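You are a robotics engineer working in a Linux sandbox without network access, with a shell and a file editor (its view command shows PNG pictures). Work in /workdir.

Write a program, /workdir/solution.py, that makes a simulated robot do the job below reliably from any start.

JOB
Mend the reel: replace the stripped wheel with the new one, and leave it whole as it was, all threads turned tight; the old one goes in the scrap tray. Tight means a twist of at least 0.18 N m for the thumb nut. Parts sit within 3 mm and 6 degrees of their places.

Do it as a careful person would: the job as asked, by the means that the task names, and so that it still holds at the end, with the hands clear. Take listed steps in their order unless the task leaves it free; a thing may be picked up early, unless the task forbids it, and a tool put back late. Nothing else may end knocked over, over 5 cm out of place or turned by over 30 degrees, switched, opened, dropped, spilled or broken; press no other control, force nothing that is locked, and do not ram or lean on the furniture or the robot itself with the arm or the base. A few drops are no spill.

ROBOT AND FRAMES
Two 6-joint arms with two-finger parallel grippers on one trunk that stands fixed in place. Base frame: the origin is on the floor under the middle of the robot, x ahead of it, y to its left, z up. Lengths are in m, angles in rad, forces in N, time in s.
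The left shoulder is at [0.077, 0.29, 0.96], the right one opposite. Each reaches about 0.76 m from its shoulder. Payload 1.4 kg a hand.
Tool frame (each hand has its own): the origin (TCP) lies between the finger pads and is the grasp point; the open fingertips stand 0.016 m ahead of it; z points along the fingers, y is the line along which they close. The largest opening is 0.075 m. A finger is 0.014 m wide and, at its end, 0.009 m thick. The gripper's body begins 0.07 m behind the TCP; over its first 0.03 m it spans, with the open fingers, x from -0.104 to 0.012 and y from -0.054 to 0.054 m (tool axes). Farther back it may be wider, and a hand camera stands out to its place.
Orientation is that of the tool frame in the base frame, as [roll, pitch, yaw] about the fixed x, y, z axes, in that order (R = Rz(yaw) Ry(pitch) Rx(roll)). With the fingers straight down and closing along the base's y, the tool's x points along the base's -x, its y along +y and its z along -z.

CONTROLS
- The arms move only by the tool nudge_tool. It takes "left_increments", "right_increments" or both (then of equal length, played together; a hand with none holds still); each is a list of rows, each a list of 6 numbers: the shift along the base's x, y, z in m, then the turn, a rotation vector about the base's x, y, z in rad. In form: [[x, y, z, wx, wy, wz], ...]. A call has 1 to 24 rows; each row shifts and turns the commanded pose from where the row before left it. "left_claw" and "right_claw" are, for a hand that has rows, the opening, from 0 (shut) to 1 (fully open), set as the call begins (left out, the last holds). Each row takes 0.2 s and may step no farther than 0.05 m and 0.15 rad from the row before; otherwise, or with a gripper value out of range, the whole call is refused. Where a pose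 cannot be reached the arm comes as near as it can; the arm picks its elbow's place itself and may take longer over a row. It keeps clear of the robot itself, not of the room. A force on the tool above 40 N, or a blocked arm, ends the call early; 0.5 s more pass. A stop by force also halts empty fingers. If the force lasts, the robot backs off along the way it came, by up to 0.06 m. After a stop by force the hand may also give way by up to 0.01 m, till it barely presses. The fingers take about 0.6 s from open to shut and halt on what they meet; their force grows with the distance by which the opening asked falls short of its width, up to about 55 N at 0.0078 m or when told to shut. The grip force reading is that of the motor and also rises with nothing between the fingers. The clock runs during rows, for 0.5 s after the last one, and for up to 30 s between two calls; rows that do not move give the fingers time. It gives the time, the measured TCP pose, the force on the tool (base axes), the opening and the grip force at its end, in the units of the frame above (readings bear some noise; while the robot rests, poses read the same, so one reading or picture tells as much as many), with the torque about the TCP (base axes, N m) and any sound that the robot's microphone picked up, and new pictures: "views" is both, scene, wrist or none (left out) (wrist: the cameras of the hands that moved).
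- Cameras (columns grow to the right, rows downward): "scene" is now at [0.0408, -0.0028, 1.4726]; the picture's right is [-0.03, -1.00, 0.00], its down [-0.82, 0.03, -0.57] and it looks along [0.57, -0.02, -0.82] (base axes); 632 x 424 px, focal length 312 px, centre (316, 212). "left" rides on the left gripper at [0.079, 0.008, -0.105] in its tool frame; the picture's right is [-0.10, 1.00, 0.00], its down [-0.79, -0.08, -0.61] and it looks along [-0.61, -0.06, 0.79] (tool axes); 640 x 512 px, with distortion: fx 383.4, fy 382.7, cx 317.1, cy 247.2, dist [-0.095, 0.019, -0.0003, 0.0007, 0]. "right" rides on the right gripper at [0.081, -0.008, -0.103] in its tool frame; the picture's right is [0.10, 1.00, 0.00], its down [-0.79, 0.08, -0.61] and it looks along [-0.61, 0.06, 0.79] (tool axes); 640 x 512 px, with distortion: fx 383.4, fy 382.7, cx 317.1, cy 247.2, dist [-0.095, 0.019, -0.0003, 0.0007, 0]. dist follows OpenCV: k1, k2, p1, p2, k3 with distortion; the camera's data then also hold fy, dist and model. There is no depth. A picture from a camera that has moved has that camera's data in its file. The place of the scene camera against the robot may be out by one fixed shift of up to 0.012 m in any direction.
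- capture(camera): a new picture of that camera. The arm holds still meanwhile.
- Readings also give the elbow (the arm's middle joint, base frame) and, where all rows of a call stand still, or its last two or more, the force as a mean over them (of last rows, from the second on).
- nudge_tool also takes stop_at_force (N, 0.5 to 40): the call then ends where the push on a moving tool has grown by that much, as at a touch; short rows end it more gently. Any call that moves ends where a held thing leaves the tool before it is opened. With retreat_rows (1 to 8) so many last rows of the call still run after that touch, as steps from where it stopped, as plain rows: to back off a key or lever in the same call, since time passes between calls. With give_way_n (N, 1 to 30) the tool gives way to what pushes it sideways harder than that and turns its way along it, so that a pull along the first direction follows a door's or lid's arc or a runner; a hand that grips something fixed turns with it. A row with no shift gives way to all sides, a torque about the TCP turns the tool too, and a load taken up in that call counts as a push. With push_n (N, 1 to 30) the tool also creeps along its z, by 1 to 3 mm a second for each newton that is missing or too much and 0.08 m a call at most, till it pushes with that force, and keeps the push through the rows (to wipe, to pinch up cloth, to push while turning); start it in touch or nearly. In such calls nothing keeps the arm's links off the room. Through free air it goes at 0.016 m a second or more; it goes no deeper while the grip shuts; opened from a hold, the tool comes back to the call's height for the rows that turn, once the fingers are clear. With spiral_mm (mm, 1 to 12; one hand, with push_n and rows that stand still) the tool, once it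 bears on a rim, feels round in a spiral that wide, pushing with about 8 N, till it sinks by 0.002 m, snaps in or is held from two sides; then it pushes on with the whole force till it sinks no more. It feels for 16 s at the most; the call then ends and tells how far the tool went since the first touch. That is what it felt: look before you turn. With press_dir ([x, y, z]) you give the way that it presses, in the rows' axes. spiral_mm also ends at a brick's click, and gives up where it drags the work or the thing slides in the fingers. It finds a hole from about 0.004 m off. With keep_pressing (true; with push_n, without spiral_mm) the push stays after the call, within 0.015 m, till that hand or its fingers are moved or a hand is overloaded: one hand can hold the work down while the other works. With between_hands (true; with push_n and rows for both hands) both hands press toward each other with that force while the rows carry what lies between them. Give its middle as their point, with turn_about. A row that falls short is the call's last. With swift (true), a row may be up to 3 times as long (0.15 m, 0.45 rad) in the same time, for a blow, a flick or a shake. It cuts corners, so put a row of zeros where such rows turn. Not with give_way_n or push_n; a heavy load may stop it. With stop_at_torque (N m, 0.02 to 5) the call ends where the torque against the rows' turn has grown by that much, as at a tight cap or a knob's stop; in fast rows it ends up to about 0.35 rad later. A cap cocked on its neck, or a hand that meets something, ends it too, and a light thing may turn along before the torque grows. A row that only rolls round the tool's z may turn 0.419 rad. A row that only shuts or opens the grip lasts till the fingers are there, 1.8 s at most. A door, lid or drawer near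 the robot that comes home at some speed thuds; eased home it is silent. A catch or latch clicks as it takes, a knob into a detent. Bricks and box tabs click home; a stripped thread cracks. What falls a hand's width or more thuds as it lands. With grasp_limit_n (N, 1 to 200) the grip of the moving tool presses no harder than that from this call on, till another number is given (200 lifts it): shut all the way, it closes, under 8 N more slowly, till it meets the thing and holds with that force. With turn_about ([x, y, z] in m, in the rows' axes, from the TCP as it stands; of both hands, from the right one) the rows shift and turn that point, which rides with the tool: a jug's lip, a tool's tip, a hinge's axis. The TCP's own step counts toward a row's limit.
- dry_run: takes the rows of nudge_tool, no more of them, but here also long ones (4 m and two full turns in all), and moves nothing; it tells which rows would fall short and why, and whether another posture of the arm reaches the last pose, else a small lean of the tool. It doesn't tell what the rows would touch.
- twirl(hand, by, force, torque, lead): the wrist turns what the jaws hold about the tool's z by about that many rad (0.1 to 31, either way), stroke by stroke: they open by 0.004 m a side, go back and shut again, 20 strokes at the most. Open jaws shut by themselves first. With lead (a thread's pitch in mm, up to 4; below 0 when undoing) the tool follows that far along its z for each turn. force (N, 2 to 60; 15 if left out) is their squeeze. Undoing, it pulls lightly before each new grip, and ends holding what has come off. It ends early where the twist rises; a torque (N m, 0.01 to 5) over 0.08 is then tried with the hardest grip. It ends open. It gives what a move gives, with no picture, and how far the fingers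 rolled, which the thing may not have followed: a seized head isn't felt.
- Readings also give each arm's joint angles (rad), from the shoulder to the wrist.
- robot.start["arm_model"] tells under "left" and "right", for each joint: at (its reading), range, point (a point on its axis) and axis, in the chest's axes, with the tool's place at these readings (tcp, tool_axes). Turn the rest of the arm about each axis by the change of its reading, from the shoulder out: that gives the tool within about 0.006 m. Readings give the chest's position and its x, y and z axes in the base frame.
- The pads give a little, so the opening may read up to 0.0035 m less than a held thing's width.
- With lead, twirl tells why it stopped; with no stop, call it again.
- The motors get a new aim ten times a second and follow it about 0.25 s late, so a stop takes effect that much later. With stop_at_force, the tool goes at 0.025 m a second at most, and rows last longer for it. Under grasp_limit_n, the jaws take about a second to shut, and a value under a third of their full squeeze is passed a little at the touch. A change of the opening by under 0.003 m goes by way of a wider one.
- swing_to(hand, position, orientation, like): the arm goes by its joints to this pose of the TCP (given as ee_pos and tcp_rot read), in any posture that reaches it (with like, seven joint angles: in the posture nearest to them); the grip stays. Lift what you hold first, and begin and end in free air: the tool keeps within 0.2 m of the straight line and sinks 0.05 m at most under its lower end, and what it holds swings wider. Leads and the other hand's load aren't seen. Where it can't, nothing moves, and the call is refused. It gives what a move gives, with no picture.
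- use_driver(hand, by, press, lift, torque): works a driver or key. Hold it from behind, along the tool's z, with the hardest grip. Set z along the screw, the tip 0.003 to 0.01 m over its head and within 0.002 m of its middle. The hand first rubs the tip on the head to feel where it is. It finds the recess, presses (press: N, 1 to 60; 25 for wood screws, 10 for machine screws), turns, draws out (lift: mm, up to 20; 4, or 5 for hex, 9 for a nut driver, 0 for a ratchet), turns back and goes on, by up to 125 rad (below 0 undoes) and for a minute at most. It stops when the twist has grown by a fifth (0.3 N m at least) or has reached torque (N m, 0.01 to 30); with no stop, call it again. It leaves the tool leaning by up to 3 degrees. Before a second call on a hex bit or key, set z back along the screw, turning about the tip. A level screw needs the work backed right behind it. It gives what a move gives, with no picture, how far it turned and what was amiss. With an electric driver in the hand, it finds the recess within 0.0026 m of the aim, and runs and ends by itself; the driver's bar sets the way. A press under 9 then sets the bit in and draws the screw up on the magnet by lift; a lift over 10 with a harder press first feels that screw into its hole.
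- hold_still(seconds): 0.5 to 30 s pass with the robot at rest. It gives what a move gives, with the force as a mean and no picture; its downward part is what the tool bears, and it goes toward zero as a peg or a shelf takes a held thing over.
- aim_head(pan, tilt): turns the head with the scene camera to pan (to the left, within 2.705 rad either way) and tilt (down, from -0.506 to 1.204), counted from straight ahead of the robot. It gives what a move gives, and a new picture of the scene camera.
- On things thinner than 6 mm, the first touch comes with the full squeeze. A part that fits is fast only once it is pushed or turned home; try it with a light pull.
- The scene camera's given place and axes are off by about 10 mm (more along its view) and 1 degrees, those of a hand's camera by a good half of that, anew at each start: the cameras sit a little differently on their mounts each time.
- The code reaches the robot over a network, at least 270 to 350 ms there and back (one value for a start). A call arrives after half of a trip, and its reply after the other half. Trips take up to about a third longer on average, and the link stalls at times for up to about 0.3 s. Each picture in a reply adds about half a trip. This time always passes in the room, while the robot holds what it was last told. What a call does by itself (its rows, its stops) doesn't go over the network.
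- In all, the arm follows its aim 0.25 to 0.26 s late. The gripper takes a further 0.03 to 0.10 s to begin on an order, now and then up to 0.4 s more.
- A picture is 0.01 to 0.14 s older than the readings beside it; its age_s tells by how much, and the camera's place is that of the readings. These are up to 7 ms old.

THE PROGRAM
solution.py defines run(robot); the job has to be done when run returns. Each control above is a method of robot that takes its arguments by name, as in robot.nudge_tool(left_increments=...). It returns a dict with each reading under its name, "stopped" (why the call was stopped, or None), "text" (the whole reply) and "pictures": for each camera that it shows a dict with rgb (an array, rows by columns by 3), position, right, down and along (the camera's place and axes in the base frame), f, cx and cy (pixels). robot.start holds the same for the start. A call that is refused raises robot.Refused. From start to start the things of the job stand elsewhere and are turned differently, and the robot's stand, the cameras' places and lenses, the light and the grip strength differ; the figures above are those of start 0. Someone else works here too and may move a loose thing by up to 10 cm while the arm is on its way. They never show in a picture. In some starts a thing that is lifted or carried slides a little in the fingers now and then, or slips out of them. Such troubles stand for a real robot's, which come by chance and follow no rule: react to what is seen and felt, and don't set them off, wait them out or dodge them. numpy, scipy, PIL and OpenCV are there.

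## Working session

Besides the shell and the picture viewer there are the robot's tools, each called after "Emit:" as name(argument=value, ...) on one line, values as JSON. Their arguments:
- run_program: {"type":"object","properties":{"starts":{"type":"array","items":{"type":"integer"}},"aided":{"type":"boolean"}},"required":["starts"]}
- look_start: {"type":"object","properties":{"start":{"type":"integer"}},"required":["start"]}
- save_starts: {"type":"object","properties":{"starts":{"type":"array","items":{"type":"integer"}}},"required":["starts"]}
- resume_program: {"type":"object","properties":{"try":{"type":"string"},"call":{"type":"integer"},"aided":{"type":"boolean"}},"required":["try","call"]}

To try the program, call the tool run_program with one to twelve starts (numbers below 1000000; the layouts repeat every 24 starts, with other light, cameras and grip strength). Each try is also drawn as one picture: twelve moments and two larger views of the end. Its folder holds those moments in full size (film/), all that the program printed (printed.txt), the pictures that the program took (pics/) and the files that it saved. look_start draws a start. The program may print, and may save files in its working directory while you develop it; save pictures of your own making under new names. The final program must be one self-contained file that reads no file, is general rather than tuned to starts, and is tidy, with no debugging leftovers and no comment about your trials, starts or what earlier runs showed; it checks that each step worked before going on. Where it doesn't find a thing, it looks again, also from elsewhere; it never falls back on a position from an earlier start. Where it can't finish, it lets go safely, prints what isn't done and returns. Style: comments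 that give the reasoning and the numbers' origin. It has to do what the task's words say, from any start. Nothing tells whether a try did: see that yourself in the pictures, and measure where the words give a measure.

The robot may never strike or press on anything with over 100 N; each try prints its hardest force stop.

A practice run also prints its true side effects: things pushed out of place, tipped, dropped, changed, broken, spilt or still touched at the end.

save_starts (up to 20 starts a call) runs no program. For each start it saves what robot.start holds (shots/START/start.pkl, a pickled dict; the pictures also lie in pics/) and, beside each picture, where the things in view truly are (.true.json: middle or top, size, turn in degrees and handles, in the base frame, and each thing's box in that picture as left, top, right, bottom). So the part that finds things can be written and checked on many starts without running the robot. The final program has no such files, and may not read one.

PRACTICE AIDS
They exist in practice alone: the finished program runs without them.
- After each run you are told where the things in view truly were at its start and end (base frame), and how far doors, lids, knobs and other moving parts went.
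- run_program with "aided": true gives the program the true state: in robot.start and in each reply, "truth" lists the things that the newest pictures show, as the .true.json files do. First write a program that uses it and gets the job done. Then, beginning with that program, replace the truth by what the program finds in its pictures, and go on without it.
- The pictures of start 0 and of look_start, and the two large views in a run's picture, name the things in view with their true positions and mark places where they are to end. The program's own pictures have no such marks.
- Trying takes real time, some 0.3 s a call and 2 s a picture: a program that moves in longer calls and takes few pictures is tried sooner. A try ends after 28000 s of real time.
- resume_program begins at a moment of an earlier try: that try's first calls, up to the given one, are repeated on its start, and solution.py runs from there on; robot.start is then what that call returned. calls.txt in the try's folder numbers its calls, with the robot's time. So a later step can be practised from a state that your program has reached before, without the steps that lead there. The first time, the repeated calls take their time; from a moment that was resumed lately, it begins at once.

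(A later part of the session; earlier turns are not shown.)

```bash
cd /workdir && grep -v "allow a turn" runs/015_start5/printed.txt | sed -n '125,420p' | cut -c1-210
```

```text
[  82  209.6] turn_nut right 1.803
[  83  215.6]       mv r 23 by[ 0.46 -4.76 -0.44] err[-0.11  0.22  1.21] [-0.01  0.04 -0.63] w26.3 tw-0.06 contact
[  83  215.6]   turn_nut -> (2.784, None)
[  85  218.6] grip_nut right -0.990 0.003
[  86  224.5]       mv r 23 by[-1.6   4.22  0.95] err[-0.38 -0.32 -2.69] [0.06 0.13 0.82] w44.2 tw0.03 
[  87  224.5]     plate ok  n64 sh0.89 st0.1 d[-0.1   0.16 -0.08] r[0.04 0.   0.02] prior[1.92 2.2  1.59] sd[0.32 0.3  0.18]
[  87  224.5]     fit lid            ok  n62 sh0.65 st0.5 at[-0.7  -1.38 38.99] tilt[ 0.   -0.01] d[-0.82 -0.28 -0.01]  T[ 389. -171.  790.] y-88 t0
[  87  224.5]     fit thumb nut      ok  n50 sh0.57 st1.3 at[-0.42 -1.2  65.48] tilt[-0.23 -0.21] d[0.28 0.18 0.15]  T[ 390. -171.  813.] y-55 t0
[  88  227.1]       mv r  3 by[-0.51  0.2   1.28] err[1.18 1.27 1.06] [ 0.01 -0.06  0.02] w44.2 tw0.03 
[  89  228.9]       mv r  3 by[-1.18 -1.27 -1.06] err[1.66 0.09 0.92] [ 0.03 -0.13 -0.15] w44.2 tw0.00 
[  90  230.7]       mv r  3 by[-1.66 -0.09 -0.92] err[-1.08 -0.23 -0.86] [-0.12  0.19 -0.02] w44.2 tw-0.03 
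[  91  232.4]       mv r  3 by[1.08 0.23 0.86] err[-0.7  -0.52 -0.4 ] [-0.07  0.1  -0.1 ] w44.2 tw-0.02 
[  92  234.1]       mv r  3 by[0.7  0.52 0.4 ] err[0.65 0.38 0.92] [ 0.01 -0.06 -0.05] w44.2 tw-0.02 
[  92  234.1] close_on right thumb nut [ 402. -154.  818.] [ 0.  0. -0.]
[  93  236.6]   grip_nut -> 0.003
[  93  236.6] turn_nut right 1.803
[  94  242.5]       mv r 23 by[ 0.91 -4.51 -0.44] err[ 1.17 -0.68  0.77] [-0.09  0.22 -0.53] w26.3 tw-0.09 contact
[  94  242.5]   turn_nut -> (2.782, None)
[  96  245.5] grip_nut right -0.990 0.004
[  97  251.4]       mv r 23 by[-2.86  5.26  0.73] err[ 1.34  0.81 -0.17] [0.15 0.3  0.38] w44.3 tw0.08 
[  98  251.4]     plate ok  n67 sh0.89 st0.2 d[-0.11  0.19 -0.01] r[-0.06 -0.1   0.04] prior[1.92 2.23 1.6 ] sd[0.33 0.29 0.17]
[  98  251.4]     fit lid            ok  n70 sh0.71 st0.5 at[ 0.19 -0.94 39.  ] tilt[ 0.01 -0.  ] d[ 0.88  0.44 -0.  ]  T[ 390. -171.  790.] y-88 t0
[  98  251.4]     fit thumb nut      ok  n43 sh0.49 st0.9 at[ 0.03 -1.07 66.1 ] tilt[-0.19 -0.74] d[-0.16 -0.13  0.06]  T[ 390. -171.  814.] y104 t0
[  99  254.0]       mv r  3 by[-0.46 -0.23 -1.25] err[ 1.34 -0.57  1.46] [-0.17 -0.02 -0.01] w44.3 tw0.02 
[ 100  255.8]       mv r  3 by[-1.34  0.57 -1.46] err[0.69 0.77 0.44] [-0.03 -0.15 -0.05] w44.3 tw0.04 
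[ 101  257.5]       mv r  3 by[-0.69 -0.77 -0.44] err[ 0.41  0.5  -0.14] [-0.01 -0.14 -0.01] w44.3 tw0.02 
[ 101  257.5] close_on right thumb nut [ 403. -154.  819.] [0. 0. 0.]
[ 102  260.0]   grip_nut -> 0.004
[ 102  260.0] turn_nut right 1.803
[ 103  265.9]       mv r 23 by[ 2.82 -4.34 -0.44] err[ 0.57 -1.6   0.71] [-0.12 -0.11 -0.59] w26.0 tw-0.06 contact
[ 103  265.9]   turn_nut -> (2.783, None)
[ 105  268.9] grip_nut right -0.990 0.005
[ 106  274.7]       mv r 23 by[-2.66  5.87  3.04] err[-1.9  -0.39 -3.28] [0.09 0.07 0.24] w44.3 tw0.06 
[ 107  274.7]     plate ok  n60 sh0.88 st0.2 d[-0.11  0.09  0.07] r[ 0.07  0.09 -0.02] prior[1.92 2.22 1.6 ] sd[0.37 0.33 0.18]
[ 107  274.7]     fit lid            ok  n64 sh0.66 st0.2 at[-0.09 -1.04 39.  ] tilt[-0.01 -0.01] d[-0.28 -0.1   0.  ]  T[ 390. -171.  790.] y-88 t0
[ 107  274.7]     fit thumb nut      ok  n51 sh0.59 st0.5 at[ 0.02 -1.01 66.62] tilt[-0.07 -0.56] d[ 0.12  0.03 -0.03]  T[ 390. -171.  814.] y-96 t0
[ 108  277.4]       mv r  3 by[1.48 0.41 1.79] err[0.44 0.56 0.14] [ 0.1  -0.06  0.28] w44.3 tw0.10 
[ 109  279.1]       mv r  3 by[-0.44 -0.56 -0.14] err[-0.07  0.38 -0.18] [-0.48  0.01 -0.11] w44.3 tw0.01 
[ 109  279.1] close_on right thumb nut [ 403. -154.  819.] [ 0.  0. -0.]
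[ 110  281.6]   grip_nut -> 0.005
[ 110  281.6] turn_nut right 1.803
[ 111  288.0]       mv r 23 by[ 2.75 -4.3  -0.43] err[ 0.89 -1.39  0.84] [ 0.18 -0.22 -0.44] w26.2 tw-0.06 contact
[ 111  288.0]   turn_nut -> (2.789, None)
[ 113  291.0] grip_nut right -0.990 0.005
[ 114  296.9]       mv r 23 by[-2.82  5.66  2.88] err[-0.95 -0.06 -1.76] [-0.32 -0.3   0.14] w44.1 tw0.09 
[ 115  296.9]     plate ok  n59 sh0.88 st0.1 d[-0.01 -0.02 -0.13] r[0.04 0.05 0.02] prior[1.91 2.23 1.6 ] sd[0.39 0.35 0.18]
[ 115  296.9]     fit lid            ok  n64 sh0.67 st0.1 at[-0.36 -1.   39.01] tilt[-0. -0.] d[-0.26  0.05  0.01]  T[ 390. -171.  790.] y-87 t0
[ 115  296.9]     fit thumb nut      ok  n53 sh0.61 st0.5 at[-0.22 -0.93 67.14] tilt[-0.2  -0.41] d[ 0.14  0.06 -0.03]  T[ 390. -171.  815.] y63 t0
[ 115  296.9] close_on right thumb nut [ 402. -154.  820.] [0. 0. 0.]
[ 116  300.4]   grip_nut -> 0.005
[ 116  300.4] turn_nut right 1.803
[ 117  306.4]       mv r 23 by[ 2.1  -4.46 -0.42] err[-0.02 -0.26  1.27] [ 0.24  0.09 -0.61] w26.3 tw-0.07 contact
[ 117  306.4]   turn_nut -> (2.782, None)
[ 119  309.3] grip_nut right -0.990 0.006
[ 120  315.2]       mv r 23 by[-2.09  4.63  1.17] err[ 0.32 -0.51 -0.08] [-0.16 -0.05  0.4 ] w44.3 tw0.05 
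[ 121  315.2]     plate ok  n63 sh0.90 st0.2 d[-0.08 -0.12  0.24] r[ 0.02  0.01 -0.03] prior[1.89 2.22 1.58] sd[0.36 0.35 0.18]
[ 121  315.2]     fit lid            ok  n69 sh0.70 st0.1 at[-0.43 -1.16 39.  ] tilt[ 0.01 -0.01] d[-0.07 -0.16 -0.  ]  T[ 390. -171.  790.] y-87 t0
[ 121  315.2]     fit thumb nut      ok  n41 sh0.47 st0.4 at[-0.41 -1.21 68.62] tilt[-0.23 -0.58] d[ 0.02 -0.06  0.93]  T[ 390. -171.  816.] y-137 t0
[ 121  315.2] close_on right thumb nut [ 402. -154.  821.] [ 0.  0. -0.]
[ 122  318.7]   grip_nut -> 0.007
[ 122  318.7] turn_nut right 1.803
[ 123  324.6]       mv r 23 by[ 1.8  -4.23 -0.44] err[ 0.08 -0.13  1.01] [ 0.34 -0.   -0.19] w26.1 tw-0.07 contact
[ 123  324.6]   turn_nut -> (2.780, None)
[ 125  327.6] grip_nut right -0.990 0.007
[ 126  333.7]       mv r 23 by[-1.63  5.26  1.6 ] err[-0.49 -0.12  0.07] [-0.09 -0.37  0.16] w44.3 tw0.06 
[ 127  333.7]     plate ok  n61 sh0.90 st0.1 d[ 0.16 -0.18  0.06] r[ 0.02 -0.01 -0.02] prior[1.88 2.21 1.58] sd[0.37 0.38 0.19]
[ 127  333.7]     fit lid            ok  n69 sh0.69 st0.1 at[-0.37 -1.1  39.01] tilt[ 0. -0.] d[0.06 0.06 0.01]  T[ 390. -171.  790.] y-87 t0
[ 127  333.7]     fit thumb nut      ok  n43 sh0.49 st0.3 at[-0.37 -1.14 69.19] tilt[-0.44 -0.7 ] d[-0.01 -0.04  0.01]  T[ 390. -171.  816.] y22 t0
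[ 128  336.5]       mv r  3 by[ 0.71  0.03 -1.52] err[-0.36  0.01 -0.8 ] [-0.23  0.13  0.02] w44.3 tw0.01 
[ 129  338.2]       mv r  3 by[ 0.36 -0.01  0.8 ] err[ 1.1  -0.04 -0.62] [-0.09 -0.21  0.02] w44.3 tw-0.01 
[ 130  339.9]       mv r  3 by[-1.1   0.04  0.62] err[-1.42 -1.06 -1.17] [-0.1   0.36 -0.03] w44.3 tw-0.02 
[ 131  341.6]       mv r  3 by[1.42 1.06 1.17] err[1.23 0.9  0.75] [-0.01 -0.18  0.01] w44.3 tw0.00 
[ 132  343.4]       mv r  3 by[-1.23 -0.9  -0.75] err[0.58 0.04 0.42] [ 0.08 -0.15 -0.11] w44.3 tw-0.01 
[ 132  343.4] close_on right thumb nut [ 402. -154.  822.] [ 0.  0. -0.]
[ 133  345.9]   grip_nut -> 0.007
[ 133  345.9] turn_nut right 1.803
[ 134  351.8]       mv r 23 by[ 1.45 -4.38 -0.44] err[ 0.76 -1.07  0.8 ] [-0.26  0.27 -0.35] w26.0 tw-0.09 contact
[ 134  351.8]   turn_nut -> (2.786, None)
[ 136  354.7] grip_nut right -0.990 0.008
[ 137  360.6]       mv r 23 by[-2.6   4.64  0.99] err[ 0.69  1.38 -0.14] [-0.05  0.21  0.29] w43.6 tw0.02 
[ 138  360.6]     plate ok  n64 sh0.90 st0.2 d[-0.09  0.07 -0.13] r[-0.05 -0.08 -0.02] prior[1.95 2.23 1.63] sd[0.35 0.33 0.18]
[ 138  360.6]     fit lid            ok  n67 sh0.67 st0.1 at[-0.47 -1.07 39.  ] tilt[ 0.   -0.01] d[-0.11  0.03 -0.  ]  T[ 390. -171.  790.] y-87 t0
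[ 138  360.6]     fit thumb nut      ok  n45 sh0.51 st0.6 at[-0.35 -1.08 68.96] tilt[-0.07 -0.72] d[ 0.12 -0.   -0.78]  T[ 390. -171.  817.] y-178 t0
[ 139  363.4]       mv r  3 by[-0.82 -1.33 -2.21] err[2.66 1.58 2.46] [-0.04 -0.29  0.13] w43.6 tw0.06 
[ 140  365.1]       mv r  3 by[-2.66 -1.58 -2.46] err[0.79 0.48 0.08] [-0.09 -0.14 -0.01] w43.6 tw0.03 
[ 141  366.8]       mv r  3 by[-0.79 -0.48 -0.08] err[-0.35 -0.48 -0.44] [-0.2   0.13 -0.06] w43.6 tw0.01 
[ 142  368.5]       mv r  3 by[0.35 0.48 0.44] err[-0.04 -0.48 -1.14] [-0.1  -0.03 -0.05] w43.6 tw0.01 
[ 143  370.2]       mv r  3 by[0.04 0.48 1.14] err[-1.16 -0.51 -0.65] [-0.18  0.15  0.02] w43.6 tw0.00 
[ 143  370.2] close_on right thumb nut [ 402. -154.  822.] [ 0.  0. -0.]
[ 144  372.7]   grip_nut -> 0.007
[ 144  372.7] turn_nut right 1.803
[ 145  378.6]       mv r 23 by[ 1.99 -4.58 -0.45] err[ 0.98 -1.2   0.36] [-0.75 -0.14 -0.24] w26.1 tw-0.03 contact
[ 145  378.6]   turn_nut -> (2.789, None)
[ 147  381.6] grip_nut right -0.990 0.008
[ 148  387.6]       mv r 23 by[-3.2   5.51  2.4 ] err[-0.59  2.22 -0.69] [-0.25 -0.31  0.3 ] w44.3 tw0.03 
[ 149  387.6]     plate ok  n63 sh0.90 st0.1 d[ 0.05 -0.17 -0.07] r[ 0.05 -0.01  0.03] prior[1.94 2.22 1.62] sd[0.36 0.35 0.19]
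[ 149  387.6]     fit lid            ok  n68 sh0.67 st0.3 at[-0.62 -0.59 39.  ] tilt[ 0.   -0.01] d[-0.15  0.48  0.  ]  T[ 389. -171.  790.] y-87 t0
[ 149  387.6]     fit thumb nut      ok  n44 sh0.51 st1.1 at[-0.38 -0.51 69.27] tilt[ 0.48 -0.41] d[ 0.24  0.09 -0.24]  T[ 390. -171.  817.] y-19 t0
[ 150  390.2]       mv r  3 by[ 0.52 -1.85 -1.12] err[1.74 1.35 0.06] [-0.2  -0.27  0.14] w44.3 tw-0.04 
[ 151  392.1]       mv r  3 by[-1.74 -1.35 -0.06] err[ 0.67  0.55 -0.13] [-0.19 -0.19  0.1 ] w44.3 tw-0.09 
[ 152  393.9]       mv r  3 by[-0.67 -0.55  0.13] err[-0.46 -0.45 -0.34] [-0.33  0.06  0.02] w44.3 tw-0.01 
[ 153  395.6]       mv r  3 by[0.46 0.45 0.34] err[-0.26 -0.31 -0.03] [-0.25 -0.04  0.04] w44.3 tw0.01 
[ 153  395.6] close_on right thumb nut [ 402. -153.  822.] [ 0.  0. -0.]
[ 154  398.1]   grip_nut -> 0.007
[ 154  398.1] turn_nut right 1.803
[ 155  404.1]       mv r 23 by[ 1.79 -4.22 -0.46] err[ 1.17 -0.95  0.29] [-0.99  0.11 -0.57] w26.0 tw-0.04 contact
[ 155  404.1]   turn_nut -> (2.784, None)
[ 157  407.1] grip_nut right -0.990 0.008
[ 158  412.9]       mv r 23 by[-3.04  5.33  1.73] err[ 0.73  2.42 -0.26] [-0.15 -0.08  0.05] w44.1 tw0.04 
[ 159  412.9]     plate ok  n65 sh0.90 st0.1 d[-0.04  0.15  0.06] r[ 0.04 -0.01  0.05] prior[1.92 2.21 1.62] sd[0.37 0.34 0.19]
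[ 159  412.9]     fit lid            ok  n71 sh0.70 st0.3 at[-0.6   0.03 39.01] tilt[ 0. -0.] d[0.02 0.63 0.01]  T[ 389. -170.  790.] y-88 t0
[ 159  412.9]     fit thumb nut      ok  n43 sh0.49 st0.7 at[-0.45  0.07 69.81] tilt[ 0.96 -0.57] d[ 0.15  0.03 -0.01]  T[ 390. -170.  817.] y141 t0
[ 160  415.5]       mv r  3 by[-0.74 -1.61 -1.22] err[0.68 1.16 1.53] [-0.16 -0.09  0.04] w44.1 tw0.01 
[ 161  417.2]       mv r  3 by[-0.68 -1.16 -1.53] err[1.5  0.86 1.16] [-0.09 -0.29 -0.03] w44.1 tw0.00 
[ 162  418.9]       mv r  3 by[-1.5  -0.86 -1.16] err[-0.68 -0.17 -0.62] [-0.2   0.05  0.18] w44.1 tw-0.02 
[ 163  420.7]       mv r  3 by[0.68 0.17 0.62] err[-0.33 -0.16 -0.54] [-0.16 -0.01 -0.16] w44.1 tw-0.03 
[ 163  420.7] close_on right thumb nut [ 402. -153.  823.] [ 0.  0. -0.]
[ 164  423.3]   grip_nut -> 0.008
[ 164  423.3] turn_nut right 1.803
[ 165  429.1]       mv r 23 by[ 2.04 -4.62 -0.45] err[ 1.17 -2.01  0.05] [-0.63 -0.28 -0.69] w26.0 tw-0.01 contact
[ 165  429.1]   turn_nut -> (2.785, None)
[ 166  430.9]       mv r  3 by[0. 0. 4.] err[-0.21  0.44 -2.59] [0.08 0.11 0.34] w26.0 tw-0.02 
[ 167  430.9]     plate ok  n67 sh0.93 st0.4 d[ 0.18 -0.37  0.11] r[ 0.2  -0.01 -0.11] prior[2.1  2.35 1.66] sd[0.34 0.3  0.22]
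[ 167  430.9]     fit lid            ok  n68 sh0.68 st0.8 at[-0.54  0.21 39.53] tilt[-0.11  0.47] d[0.06 0.18 0.53]  T[ 389. -169.  790.] y-88 t0
[ 167  430.9] draw_off right
[ 168  433.4]       mv r  3 by[0.   0.   6.04] err[-1.5  -0.54  0.23] [ 0.   -0.02  0.11] w26.0 tw-0.04 
[ 169  435.1]       mv r  3 by[1.5  0.54 5.82] err[1.28 0.8  0.45] [ 0.16 -0.16  0.12] w26.0 tw0.03 
[ 170  436.9]       mv r  3 by[-1.28 -0.8   5.6 ] err[1.45 0.52 1.7 ] [ 0.19 -0.21  0.05] w26.0 tw-0.03 
[ 171  438.6]       mv r  3 by[-1.45 -0.52  4.35] err[1.28 0.67 1.39] [ 0.14 -0.08  0.09] w26.0 tw-0.01 
[ 172  438.6]     plate ok  n80 sh0.96 st0.4 d[-0.23  0.16  0.4 ] r[ 0.13 -0.01 -0.01] prior[1.96 1.68 1.68] sd[0.45 0.48 0.22]
[ 172  438.6]     fit thumb nut      NO  n22 sh0.36 st1.6 at[ 1.6  -0.17 96.58] tilt[-0.51  1.05] d[0.   0.55 0.72]  T[ 391. -169.  843.] y-59 t0
[ 172  438.6]     fit thumb nut      ok  n49 sh0.78 st1.6 at[ 0.53  3.83 93.52] tilt[-0.67  2.92] d[-1.07  4.55 -2.33] WIDE T[ 391. -169.  843.] y-59 t0
[ 172  438.6]     fit lid            ok  n93 sh0.76 st0.4 at[-0.65  0.7  39.  ] tilt[-0.01  0.  ] d[-0.05  0.67 -0.  ]  T[ 389. -169.  790.] y-88 t0
[ 172  438.6]   unscrew -> right
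[ 172  438.6] set_on_bench right [388. -28. 753.] 0.693
[ 173  444.3]       mv r 14 by[-23.32 122.63 -53.93] err[0.58 0.74 2.28] [-0.12 -0.18  0.51] w26.0 tw0.06 
[ 174  444.3]     plate ok  n37 sh0.90 st0.7 d[-0.51  1.82  0.27] r[ 0.26 -0.02  0.08] prior[3.6  2.68 2.04] sd[1.67 0.45 1.43]
[ 174  444.3]     fit thumb nut      ok  n46 sh0.73 st0.5 at[-13.23 123.83  41.6 ] tilt[-0.39  0.15] d[ 0.39  0.29 -0.4 ]  T[375. -48. 791.] y-122 t3
[ 175  447.4]       mv r  5 by[ -1.37   0.86 -34.57] err[-0.21  3.07  1.93] [ 0.13 -0.22  0.01] w26.0 tw0.03 
[ 175  447.4] lower [381. -34. 774.]
[ 176  449.1]       mv r  3 by[ 0.21 -3.07 -3.  ] err[-0.28  0.85  0.57] [ 0.08 -0.17 -0.1 ] w26.0 tw-0.05 contact
[ 177  450.8]       mv r  3 by[ 0.28 -0.85 -3.  ] err[ 0.02  0.72 -0.76] [ 0.13 -0.22 -0.12] w26.0 tw-0.03 contact
[ 178  452.5]       mv r  3 by[-0.02 -0.72 -3.  ] err[0.95 0.24 0.49] [ 0.03 -0.22  0.11] w26.0 tw-0.09 contact
[ 179  454.3]       mv r  3 by[-0.95 -0.24 -3.  ] err[-0.15 -0.52  0.87] [-0.1   0.06  0.01] w26.0 tw0.02 contact
[ 180  456.0]       mv r  3 by[ 0.15  0.52 -3.  ] err[-0.   -0.53  2.85] [-0.1   0.05  0.01] w26.0 tw0.02 contact
[ 181  457.7]       mv r  3 by[ 0.    0.53 -5.  ] err[-0.37  0.06  4.96] [-0.08  0.02  0.12] w26.0 tw0.06 contact
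[ 181  457.7]   lower -> -0.002
[ 184  463.3]       mv r  7 by[ 0.  0. 20.] err[-0.52  0.29 -2.78] [0.07 0.02 0.04] w43.8 tw-0.03 
[ 185  465.8]       mv r  7 by[ 0.52 -0.29 22.78] err[ 1.47  0.25 -0.55] [-0.13 -0.01 -0.12] w43.8 tw0.02 
[ 185  465.8] remove_lid
[ 185  465.8] look_over_bench
[ 186  470.9]       mv r 19 by[-132.92 -346.71  187.74] err[2.74 2.43 1.64] [-0.01 -0.13 -0.13] w43.8 tw-0.09 
[ 187  472.2] take_from_post right lid 0.409 0.262
[ 187  472.2] come_over_post right 0.409 0.262 0.042
[ 187  472.2] get_bearings right
[ 188  476.8]       mv r 15 by[ 147.08  224.59 -134.75] err[-0.98 -2.3   1.9 ] [ 0.14 -0.08 -0.1 ] w43.8 tw-0.01 
[ 189  476.8]     plate ok  n81 sh0.92 st0.4 d[-0.07  0.69  0.13] r[-0.03 -0.14  0.07] prior[1.95 2.26 1.66] sd[0.4  0.46 0.21]
[ 189  476.8]     fit lid            ok  n105 sh0.77 st0.2 at[-0.41  0.66 39.  ] tilt[0.   0.02] d[ 0.24 -0.04  0.  ]  T[ 389. -169.  790.] y-88 t0
[ 189  476.8]   come_over_post -> View
[ 189  476.8]     fit lid            ok  n107 sh0.78 st0.3 at[-0.43  0.64 39.08] tilt[-0.06  0.25] d[-0.02 -0.02  0.08]  T[ 389. -169.  790.] y-88 t0
[ 190  479.6]       mv r  3 by[ 1.24  2.85 -1.78] err[-0.01 -0.78 -0.08] [ 0.06  0.06 -0.01] w43.8 tw0.00 
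[ 191  481.9]       mv r  6 by[  0.01   0.78 -41.35] err[ 0.16 -0.15  0.51] [-0.06  0.24  0.03] w43.8 tw0.01 
[ 192  481.9]     plate ok  n83 sh0.93 st0.3 d[-0.15 -0.14 -0.07] r[-0.11  0.05 -0.1 ] prior[1.95 1.85 1.66] sd[0.17 0.24 0.14]
[ 192  481.9]     fit lid            ok  n80 sh0.64 st0.2 at[-0.38  0.59 38.98] tilt[0.01 0.  ] d[ 0.05 -0.05 -0.02]  T[ 389. -169.  790.] y-88 t0
[ 192  481.9]     fit lid            ok  n80 sh0.65 st0.3 at[-0.41  0.58 38.98] tilt[0.09 0.03] d[-0.03 -0.01 -0.1 ]  T[ 389. -169.  790.] y-88 t0
[ 193  484.7]       mv r  3 by[-0.23 -0.19 -6.69] err[ 0.18  0.43 -1.39] [-0.03 -0.14  0.19] w43.8 tw0.01 
[ 194  486.4]       mv r  3 by[-0.18 -0.43  1.39] err[1.2  0.43 0.18] [ 0.19 -0.37  0.1 ] w43.8 tw0.00 
[ 195  488.1]       mv r  3 by[-1.2  -0.43 -0.18] err[ 0.71  0.5  -0.04] [ 0.   -0.23  0.18] w43.8 tw0.03 
[ 196  489.9]       mv r  3 by[-0.71 -0.5   0.04] err[-0.1   0.71 -0.28] [ 0.   -0.07 -0.06] w43.8 tw0.06 
[ 197  491.6]       mv r  3 by[ 0.1  -0.71  0.28] err[-0.36 -0.13 -0.33] [-0.02  0.1  -0.09] w43.8 tw0.00 
[ 197  491.6] close_on right lid [ 402. -152.  792.] [ 0.  0. -0.]
[ 198  494.1] draw_off right
[ 199  495.8]       mv r  3 by[0.   0.   6.75] err[-0.93  0.33 -0.4 ] [-0.06 -0.02  0.1 ] w25.4 tw0.01 
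[ 200  497.6]       mv r  3 by[ 0.93 -0.33  7.15] err[-0.66 -0.22  0.01] [-0.17  0.24  0.02] w25.4 tw-0.04 
[ 201  499.3]       mv r  3 by[0.66 0.22 6.74] err[-0.1  -0.39  0.89] [-0.16  0.22  0.01] w25.3 tw-0.04 
[ 202  501.1]       mv r  3 by[0.1  0.39 5.86] err[0.08 0.42 0.97] [ 0.02  0.23 -0.03] w25.3 tw0.04 
[ 203  502.8]       mv r  3 by[-0.08 -0.42  5.78] err[1.3  0.45 3.04] [ 0.05 -0.34  0.09] w25.3 tw-0.06 
[ 204  504.5]       mv r  3 by[-1.3  -0.45  3.71] err[0.57 0.19 1.43] [ 0.02 -0.12  0.04] w25.3 tw-0.01 
[ 205  506.3]       mv r  3 by[-0.57 -0.19  5.32] err[1.32 0.84 2.73] [ 0.22 -0.26  0.03] w25.3 tw0.01 
[ 206  506.3]     plate ok  n59 sh0.95 st0.6 d[ 0.4  -0.53  0.34] r[-0.05 -0.01 -0.29] prior[1.9  2.01 1.65] sd[0.56 0.63 0.22]
[ 206  506.3]     fit lid            ok  n83 sh0.72 st0.7 at[ 1.03  1.37 89.05] tilt[-0.01 -0.27] d[0.06 0.02 0.36]  T[ 391. -168.  840.] y-88 t0
[ 206  506.3]     fit case           ok  n39 sh1.00 st0.4 at[-0.82  0.06  0.02] tilt[0. 0.] d[-0.44 -0.52  0.02]  T[ 400. -170.  785.] y-91 t0
[ 206  506.3] set_on_bench right [ 496. -292.  753.] 0.019
[ 207  511.5]       mv r 15 by[  92.04 -139.41  -49.04] err[1.62 1.56 1.57] [ 0.11 -0.15  0.15] w25.3 tw0.05 
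[ 208  511.5]     plate NO  n23 sh0.85 st0.8 d[ 1.35 -1.46 -0.19] r[-0.29 -0.11 -0.17] prior[3.52 3.33 2.34] sd[0.92 0.84 1.67]
[ 208  511.5]     fit lid            ok  n82 sh0.71 st0.9 at[  94.85 -137.67   41.63] tilt[ 0.01 -0.16] d[-0.07  0.    0.42]  T[ 483. -306.  793.] y-110 t0
[ 209  514.5]       mv r  5 by[ -1.57  -1.54 -34.63] err[-0.52  0.34  2.68] [-0.05  0.23  0.17] w25.3 tw-0.03 
[ 209  514.5] lower [ 493. -292.  780.]
[ 210  516.2]       mv r  3 by[ 0.52 -0.34 -3.  ] err[-0.83 -0.84 -1.11] [-0.14 -0.03 -0.05] w25.3 tw0.04 contact
[ 211  518.0]       mv r  3 by[ 0.83  0.84 -3.  ] err[-0.28  0.29 -0.82] [-0.09  0.23 -0.12] w25.3 tw0.02 contact
[ 212  519.7]       mv r  3 by[ 0.28 -0.29 -3.  ] err[-0.35 -0.45  1.43] [-0.04  0.29 -0.16] w25.3 tw-0.01 contact
[ 213  521.5]       mv r  3 by[ 0.35  0.45 -3.  ] err[-0.35 -0.06  3.  ] [-0.1   0.3  -0.14] w25.3 tw-0.03 contact
[ 214  523.2]       mv r  3 by[ 0.35  0.06 -5.  ] err[-0.41 -0.65  4.78] [-0.11  0.26 -0.18] w25.3 tw-0.03 contact
[ 214  523.2]   lower -> -0.000
[ 217  528.9]       mv r  7 by[ 0.  0. 20.] err[ 1.92 -0.29 -2.25] [-0.08 -0.39 -0.02] w41.9 tw-0.02 
[ 218  531.4]       mv r  7 by[-1.92  0.29 22.25] err[ 0.65 -0.36  0.92] [-0.05 -0.19 -0.02] w41.9 tw0.01 
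[ 218  531.4] scrap_old_wheel
[ 218  531.4] seek scrap tray function
[ 218  531.4] look_over_bench 0
[ 219  535.7]       mv r 15 by[-243.97  -86.95  178.55] err[ 0.04 -0.72  3.93] [-0.2  -0.38 -0.27] w41.9 tw-0.08 
[ 220  537.2]     tray n61 sh0.95 d[-5.18  1.74  0.01]
[ 220  537.2]   seek -> [514.  40. 753.]
[ 220  537.2] take_from_post right stripped wheel 0.407 0.262
[ 220  537.2] come_over_post right 0.407 0.262 0.040
[ 220  537.2] get_bearings right
[ 221  542.2]       mv r 15 by[ 149.6   227.11 -137.04] err[-0.12 -3.22  0.79] [ 0.03  0.25 -0.46] w41.9 tw-0.01 
[ 222  542.2]     plate ok  n80 sh0.95 st0.4 d[-0.16  0.72 -0.13] r[-0.07 -0.07  0.12] prior[1.89 2.18 1.63] sd[0.4  0.45 0.21]
[ 222  542.2]     fit case           ok  n98 sh0.87 st0.4 at[-0.86  0.24  0.04] tilt[-0.02 -0.01] d[-0.05  0.18  0.04]  T[ 400. -170.  785.] y-91 t0
[ 222  542.2]   come_over_post -> View
[ 222  542.2]     fit stripped wheel ok  n77 sh0.68 st0.6 at[-0.9   0.22 17.76] tilt[-0.21 -0.05] d[-0.03 -0.02 -0.24]  T[ 389. -170.  770.] y-89 t0
[ 223  544.9]       mv r  3 by[-0.09  3.93 -0.88] err[1.97 0.48 1.11] [ 0.34 -0.42 -0.05] w41.9 tw-0.03 
[ 224  546.7]       mv r  3 by[-1.97 -0.48 -1.11] err[ 0.09 -0.02 -0.93] [-0.04 -0.19  0.4 ] w41.9 tw0.02 
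[ 225  549.5]       mv r  8 by[ -0.09   0.02 -62.31] err[-4.04 -0.08 -2.3 ] [-0.18  0.63 -0.06] w41.9 tw0.01 
[ 226  549.5]     plate ok  n84 sh0.92 st0.3 d[0.16 0.05 0.29] r[ 0.1  -0.04 -0.12] prior[2.06 2.07 1.68] sd[0.09 0.17 0.12]
[ 226  549.5]     fit case           ok  n69 sh0.75 st0.3 at[-0.76  0.15  0.04] tilt[0.01 0.  ] d[ 0.1  -0.09  0.04]  T[ 400. -170.  785.] y-91 t0
[ 226  549.5]     fit stripped wheel ok  n62 sh0.65 st0.3 at[-0.85  0.11 17.87] tilt[-0.21  0.04] d[-0.08 -0.03  0.11]  T[ 389. -170.  770.] y-89 t0
[ 227  552.5]       mv r  3 by[ 4.26  0.08 -3.3 ] err[-2.05 -0.44 -0.36] [-0.17  0.38  0.08] w41.9 tw-0.05 
[ 228  554.3]       mv r  3 by[2.05 0.44 0.36] err[ 0.92  0.52 -0.39] [ 0.11 -0.16  0.04] w41.9 tw-0.04 
[ 229  556.0]       mv r  3 by[-0.92 -0.52  0.39] err[-0.61 -0.1  -0.15] [ 0.07 -0.25  0.03] w41.9 tw-0.02 
[ 230  557.7]       mv r  3 by[0.61 0.1  0.15] err[-1.43 -0.99 -0.84] [-0.29  0.15  0.03] w41.9 tw-0.02 
[ 231  559.4]       mv r  3 by[1.43 0.99 0.84] err[-0.57 -0.27 -0.69] [-0.14  0.09 -0.2 ] w41.9 tw0.05 
[ 231  559.4] close_on right stripped wheel [ 402. -153.  771.] [-0.  0.  0.]
[ 232  561.9] draw_off right
[ 233  563.6]       mv r  3 by[0.   0.   6.99] err[1.4  1.07 0.83] [ 0.14 -0.24  0.07] w22.3 tw0.04 
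[ 234  565.3]       mv r  3 by[-1.4  -1.07  6.17] err[ 0.76 -0.01 -0.09] [ 0.06 -0.15 -0.05] w22.3 tw0.06 
[ 235  567.1]       mv r  3 by[-0.76  0.01  7.09] err[-0.21  0.37 -0.2 ] [ 0.09 -0.12  0.03] w22.3 tw0.00 
[ 236  568.8]       mv r  3 by[ 0.21 -0.37  7.19] err[ 0.65 -0.3   0.79] [-0.15  0.07 -0.07] w22.3 tw0.00 
[ 237  570.5]       mv r  3 by[-0.65  0.3   6.2 ] err[1.42 1.26 2.1 ] [ 0.05 -0.19  0.2 ] w22.3 tw-0.05 
[ 238  572.2]       mv r  3 by[-1.42 -1.26  4.89] err[ 1.83 -0.09  0.99] [ 0.28 -0.3  -0.26] w22.3 tw-0.01 
[ 239  573.9]       mv r  3 by[-1.83  0.09  6.  ] err[1.59 0.42 2.68] [ 0.17 -0.25  0.04] w22.3 tw-0.07 
[ 240  575.7]       mv r  3 by[-1.59 -0.42  4.31] err[0.36 0.19 1.77] [ 0.15 -0.16 -0.04] w22.3 tw0.00 
[ 241  577.5]       mv r  3 by[-0.36 -0.19  5.22] err[1.4  0.14 2.09] [-0.17 -0.39  0.02] w22.3 tw-0.02 
[ 242  579.2]       mv r  3 by[-1.4  -0.14  4.91] err[1.   0.05 1.57] [-0.17 -0.22  0.01] w22.3 tw0.01 
[ 243  579.2]     plate ok  n71 sh0.96 st0.3 d[-0.06  0.29  0.36] r[-0.02 -0.06  0.03] prior[1.88 2.09 1.63] sd[0.5  0.5  0.21]
[ 243  579.2]     fit stripped wheel ok  n46 sh0.55 st1.1 at[ 0.92 -0.93 89.46] tilt[-0.33  0.06] d[0.35 0.05 0.35]  T[ 391. -171.  842.] y-90 t1
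[ 243  579.2]     fit case           ok  n51 sh0.88 st1.0 at[1.   0.57 0.05] tilt[ 0. -0.] d[1.76 0.42 0.05]  T[ 402. -169.  785.] y-90 t0
[ 243  579.2] set_in_tray right [514.  40. 753.] 0.262
[ 244  585.5]       mv r 18 by[ 98.5  183.36 -44.27] err[ 2.   -1.58 -0.72] [ 0.2   0.06 -0.3 ] w22.3 tw-0.05 
[ 245  585.5]     fit stripped wheel ok  n43 sh0.51 st1.2 at[101.05 181.76  44.5 ] tilt[-0.24 -0.6 ] d[0.43 0.16 0.38]  T[493.   9. 794.] y-76 t0
[ 245  585.5]     tray n48 sh0.98 d[-6.45 -2.43  5.51]
[ 246  588.1]       mv r  3 by[-8.45 -0.85  6.23] err[-1.86 -0.02 -3.86] [-0.23  0.58  0.18] w22.3 tw0.02 
[ 247  590.0]       mv r  4 by[  1.86   0.02 -29.14] err[-0.29  1.51  4.07] [ 0.21 -0.22  0.26] w22.3 tw-0.02 
[ 247  590.0] lower [493.  26. 789.]
[ 248  591.7]       mv r  3 by[ 0.29 -1.51 -3.  ] err[0.68 1.33 1.7 ] [ 0.26 -0.32 -0.01] w22.3 tw0.03 contact
[ 249  593.4]       mv r  3 by[-0.68 -1.33 -3.  ] err[1.52 1.54 2.6 ] [ 0.28 -0.56  0.03] w22.3 tw-0.01 contact
[ 250  595.1]       mv r  3 by[-1.52 -1.54 -5.  ] err[-1.34  0.01 -0.37] [-0.12  0.06  0.15] w22.3 tw-0.03 contact
[ 251  596.9]       mv r  3 by[ 1.34 -0.01 -3.  ] err[0.55 0.26 1.06] [ 0.07 -0.05 -0.08] w22.3 tw-0.01 contact
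[ 252  598.6]       mv r  3 by[-0.55 -0.26 -3.  ] err[-0.81 -0.02 -0.74] [-0.1   0.07  0.04] w22.3 tw-0.02 contact
[ 253  600.4]       mv r  3 by[ 0.81  0.02 -3.  ] err[-1.05 -0.42  0.57] [-0.08  0.05 -0.04] w22.3 tw-0.04 contact
[ 254  602.1]       mv r  3 by[ 1.05  0.42 -3.  ] err[1.43 1.33 2.92] [ 0.25 -0.25 -0.02] w22.3 tw-0.05 contact
[ 255  603.9]       mv r  3 by[-1.43 -1.33 -5.  ] err[1.61 0.86 4.65] [ 0.24 -0.22 -0.08] w22.3 tw-0.04 contact
[ 255  603.9]   lower -> -0.005
[ 258  609.6]       mv r  7 by[ 0.  0. 20.] err[ 0.58  0.14 -4.7 ] [-0.37  0.37 -0.06] w34.2 tw0.02 
[ 259  612.4]       mv r  8 by[-0.58 -0.14 24.7 ] err[1.87 1.91 2.8 ] [ 0.46 -0.7  -0.02] w34.2 tw-0.01 
[ 259  612.4] mount new wheel
[ 259  612.4] seek new wheel function
[ 259  612.4] look_over_bench 0
[ 260  618.3]       mv r 23 by[-246.12 -409.4   172.  ] err[1.21 2.02 4.84] [ 0.15 -0.19  0.04] w34.2 tw-0.03 
[ 261  619.7]   seek -> [ 399. -300.  753.]
[ 261  619.7] come_over_post right 0.407 0.262 0.075
[ 261  619.7] get_bearings right
[ 262  624.4]       mv r 15 by[ 150.24  224.87 -137.95] err[-0.29 -4.63  1.96] [ 0.07 -0.3  -0.32] w34.2 tw-0.02 
[ 264  626.6]     plate ok  n87 sh0.96 st0.2 d[-0.16  0.27  0.04] r[ 0.07  0.03 -0.03] prior[1.89 2.16 1.63] sd[0.41 0.44 0.2 ]
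[ 264  626.6]     fit case           ok  n92 sh0.81 st0.5 at[1.05 0.68 0.07] tilt[-0.03 -0.01] d[0.06 0.11 0.07]  T[ 402. -169.  785.] y-90 t0
[ 264  626.6]   come_over_post -> View
[ 264  626.6] take_from_bench right new wheel [ 399. -300.  753.] 0.001 0.262
[ 264  626.6] get_bearings right
[ 265  630.3]       mv r  8 by[  -4.8  -141.6   -49.13] err[1.28 3.64 2.69] [-0.5  -0.13  0.77] w75.3 tw-0.07 
[ 267  631.8]     plate ok  n42 sh0.91 st1.0 d[ 0.98 -2.32 -0.03] r[-0.31  0.01 -0.17] prior[3.26 2.57 1.86] sd[0.37 0.63 0.95]
[ 267  631.8]     fit new wheel      ok  n90 sh0.70 st1.0 at[  -4.4  -149.77    1.57] tilt[0.41 0.4 ] d[-0.57 -2.53  1.57]  T[ 386. -320.  752.] y152 t0
[ 268  634.9]       mv r  4 by[ -0.72  -8.22 -21.19] err[-0.06 -0.9   0.04] [ 0.12 -0.2  -0.03] w75.3 tw-0.05 
[ 269  634.9]     plate ok  n37 sh0.90 st0.4 d[-0.01 -0.79  0.04] r[-0.03  0.13 -0.07] prior[2.11 2.16 1.73] sd[0.36 0.61 1.06]
[ 269  634.9]     fit new wheel      ok  n88 sh0.70 st0.6 at[  -4.72 -149.91    1.6 ] tilt[0.26 0.14] d[-0.31 -0.14  1.6 ]  T[ 386. -320.  752.] y152 t0
[ 271  640.8]       mv r  3 by[  0.03   0.18 -13.89] err[-2.02 -0.03  0.04] [ 0.39  0.26 -0.11] w40.2 tw0.04 
[ 272  640.8]     plate ok  n52 sh0.88 st0.4 d[ 0.01 -0.22 -0.1 ] r[ 0.15  0.16 -0.01] prior[1.96 1.68 1.7 ] sd[0.2  0.57 0.81]
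[ 272  640.8]     fit new wheel      ok  n77 sh0.64 st0.7 at[  -4.64 -149.62    1.34] tilt[0.8  0.23] d[0.08 0.29 1.34]  T[ 386. -320.  752.] y152 t0
[ 273  644.2]       mv r  3 by[ 2.26  0.28 -6.37] err[ 0.56 -0.41 -0.95] [ 0.04 -0.39  0.07] w40.2 tw0.02 
[ 274  646.0]       mv r  3 by[-0.56  0.41  0.95] err[ 0.03 -0.1  -1.68] [ 0.04 -0.21  0.09] w40.2 tw0.05 
[ 275  647.7]       mv r  3 by[-0.03  0.1   1.68] err[-0.1  -0.53  0.31] [-0.2   0.08 -0.2 ] w40.2 tw0.02 
[ 276  649.4]       mv r  3 by[ 0.1   0.53 -0.31] err[-0.38 -0.29  0.91] [-0.19 -0.01 -0.03] w40.2 tw-0.03 
[ 277  651.2]       mv r  3 by[ 0.38  0.29 -0.91] err[-0.47 -0.41 -0.56] [-0.17  0.28 -0.07] w40.2 tw0.00 
[ 277  651.2] close_on right new wheel [ 398. -302.  754.] [-0.  0.  0.]
[ 279  655.8]       mv r  5 by[ 0.  0. 12.] err[-0.04 -0.35 -0.22] [ 0.04  0.14 -0.11] w22.7 tw-0.01 
[ 280  655.8]     plate ok  n53 sh0.90 st0.4 d[0.31 0.21 0.11] r[0.18 0.05 0.15] prior[1.9  1.85 1.66] sd[0.21 0.55 0.82]
[ 280  655.8]     fit new wheel      ok  n53 sh0.61 st0.6 at[  -4.84 -150.43   13.18] tilt[0.63 0.19] d[ 0.2  -0.01  0.17]  T[ 386. -321.  764.] y152 t0
[ 281  659.8]       mv r  9 by[ 0.  0. 28.] err[ 0.28 -0.26  0.25] [ 0.   -0.03 -0.07] w22.7 tw-0.03 
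[ 281  659.8] set_on_post right 0.407
[ 282  663.9]       mv r 14 by[  5.59 150.14  45.54] err[ 0.93 -0.78 -0.4 ] [ 0.14  0.3  -0.1 ] w22.7 tw0.03 
[ 283  663.9]     plate ok  n70 sh0.95 st0.4 d[-0.04  0.66 -0.11] r[-0.08  0.    0.14] prior[1.89 2.15 1.63] sd[0.48 0.48 0.2 ]
[ 283  663.9]     fit new wheel      ok  n56 sh0.64 st0.8 at[ 1.78 -0.71 86.6 ] tilt[ 1.24 -0.39] d[ 0.06 -0.09  0.06]  T[ 393. -170.  838.] y175 t0
[ 283  663.9]     fit case           ok  n51 sh0.91 st0.4 at[1.05 0.6  0.05] tilt[-0. -0.] d[-0.01 -0.08  0.05]  T[ 402. -169.  785.] y-90 t0
[ 284  667.1]       mv r  3 by[-1.38  1.76 -7.15] err[0.96 1.87 1.81] [ 0.44 -0.24  0.47] w22.7 tw0.09 
[ 285  668.8]       mv r  3 by[-0.96 -1.87 -1.81] err[-0.91 -0.68 -1.13] [-0.05  0.07 -0.33] w22.7 tw0.10 
[ 286  670.6]       mv r  3 by[0.91 0.68 1.13] err[-1.6   0.19 -2.55] [-0.05  0.42 -0.09] w22.7 tw-0.01 
[ 287  672.3]       mv r  3 by[ 1.6  -0.19  2.55] err[-0.72 -0.56 -1.4 ] [-0.26  0.27 -0.09] w22.7 tw-0.04 
[ 288  674.0]       mv r  3 by[0.72 0.56 1.4 ] err[ 1.18 -0.12  0.99] [-0.07 -0.28  0.06] w22.7 tw-0.06 
```

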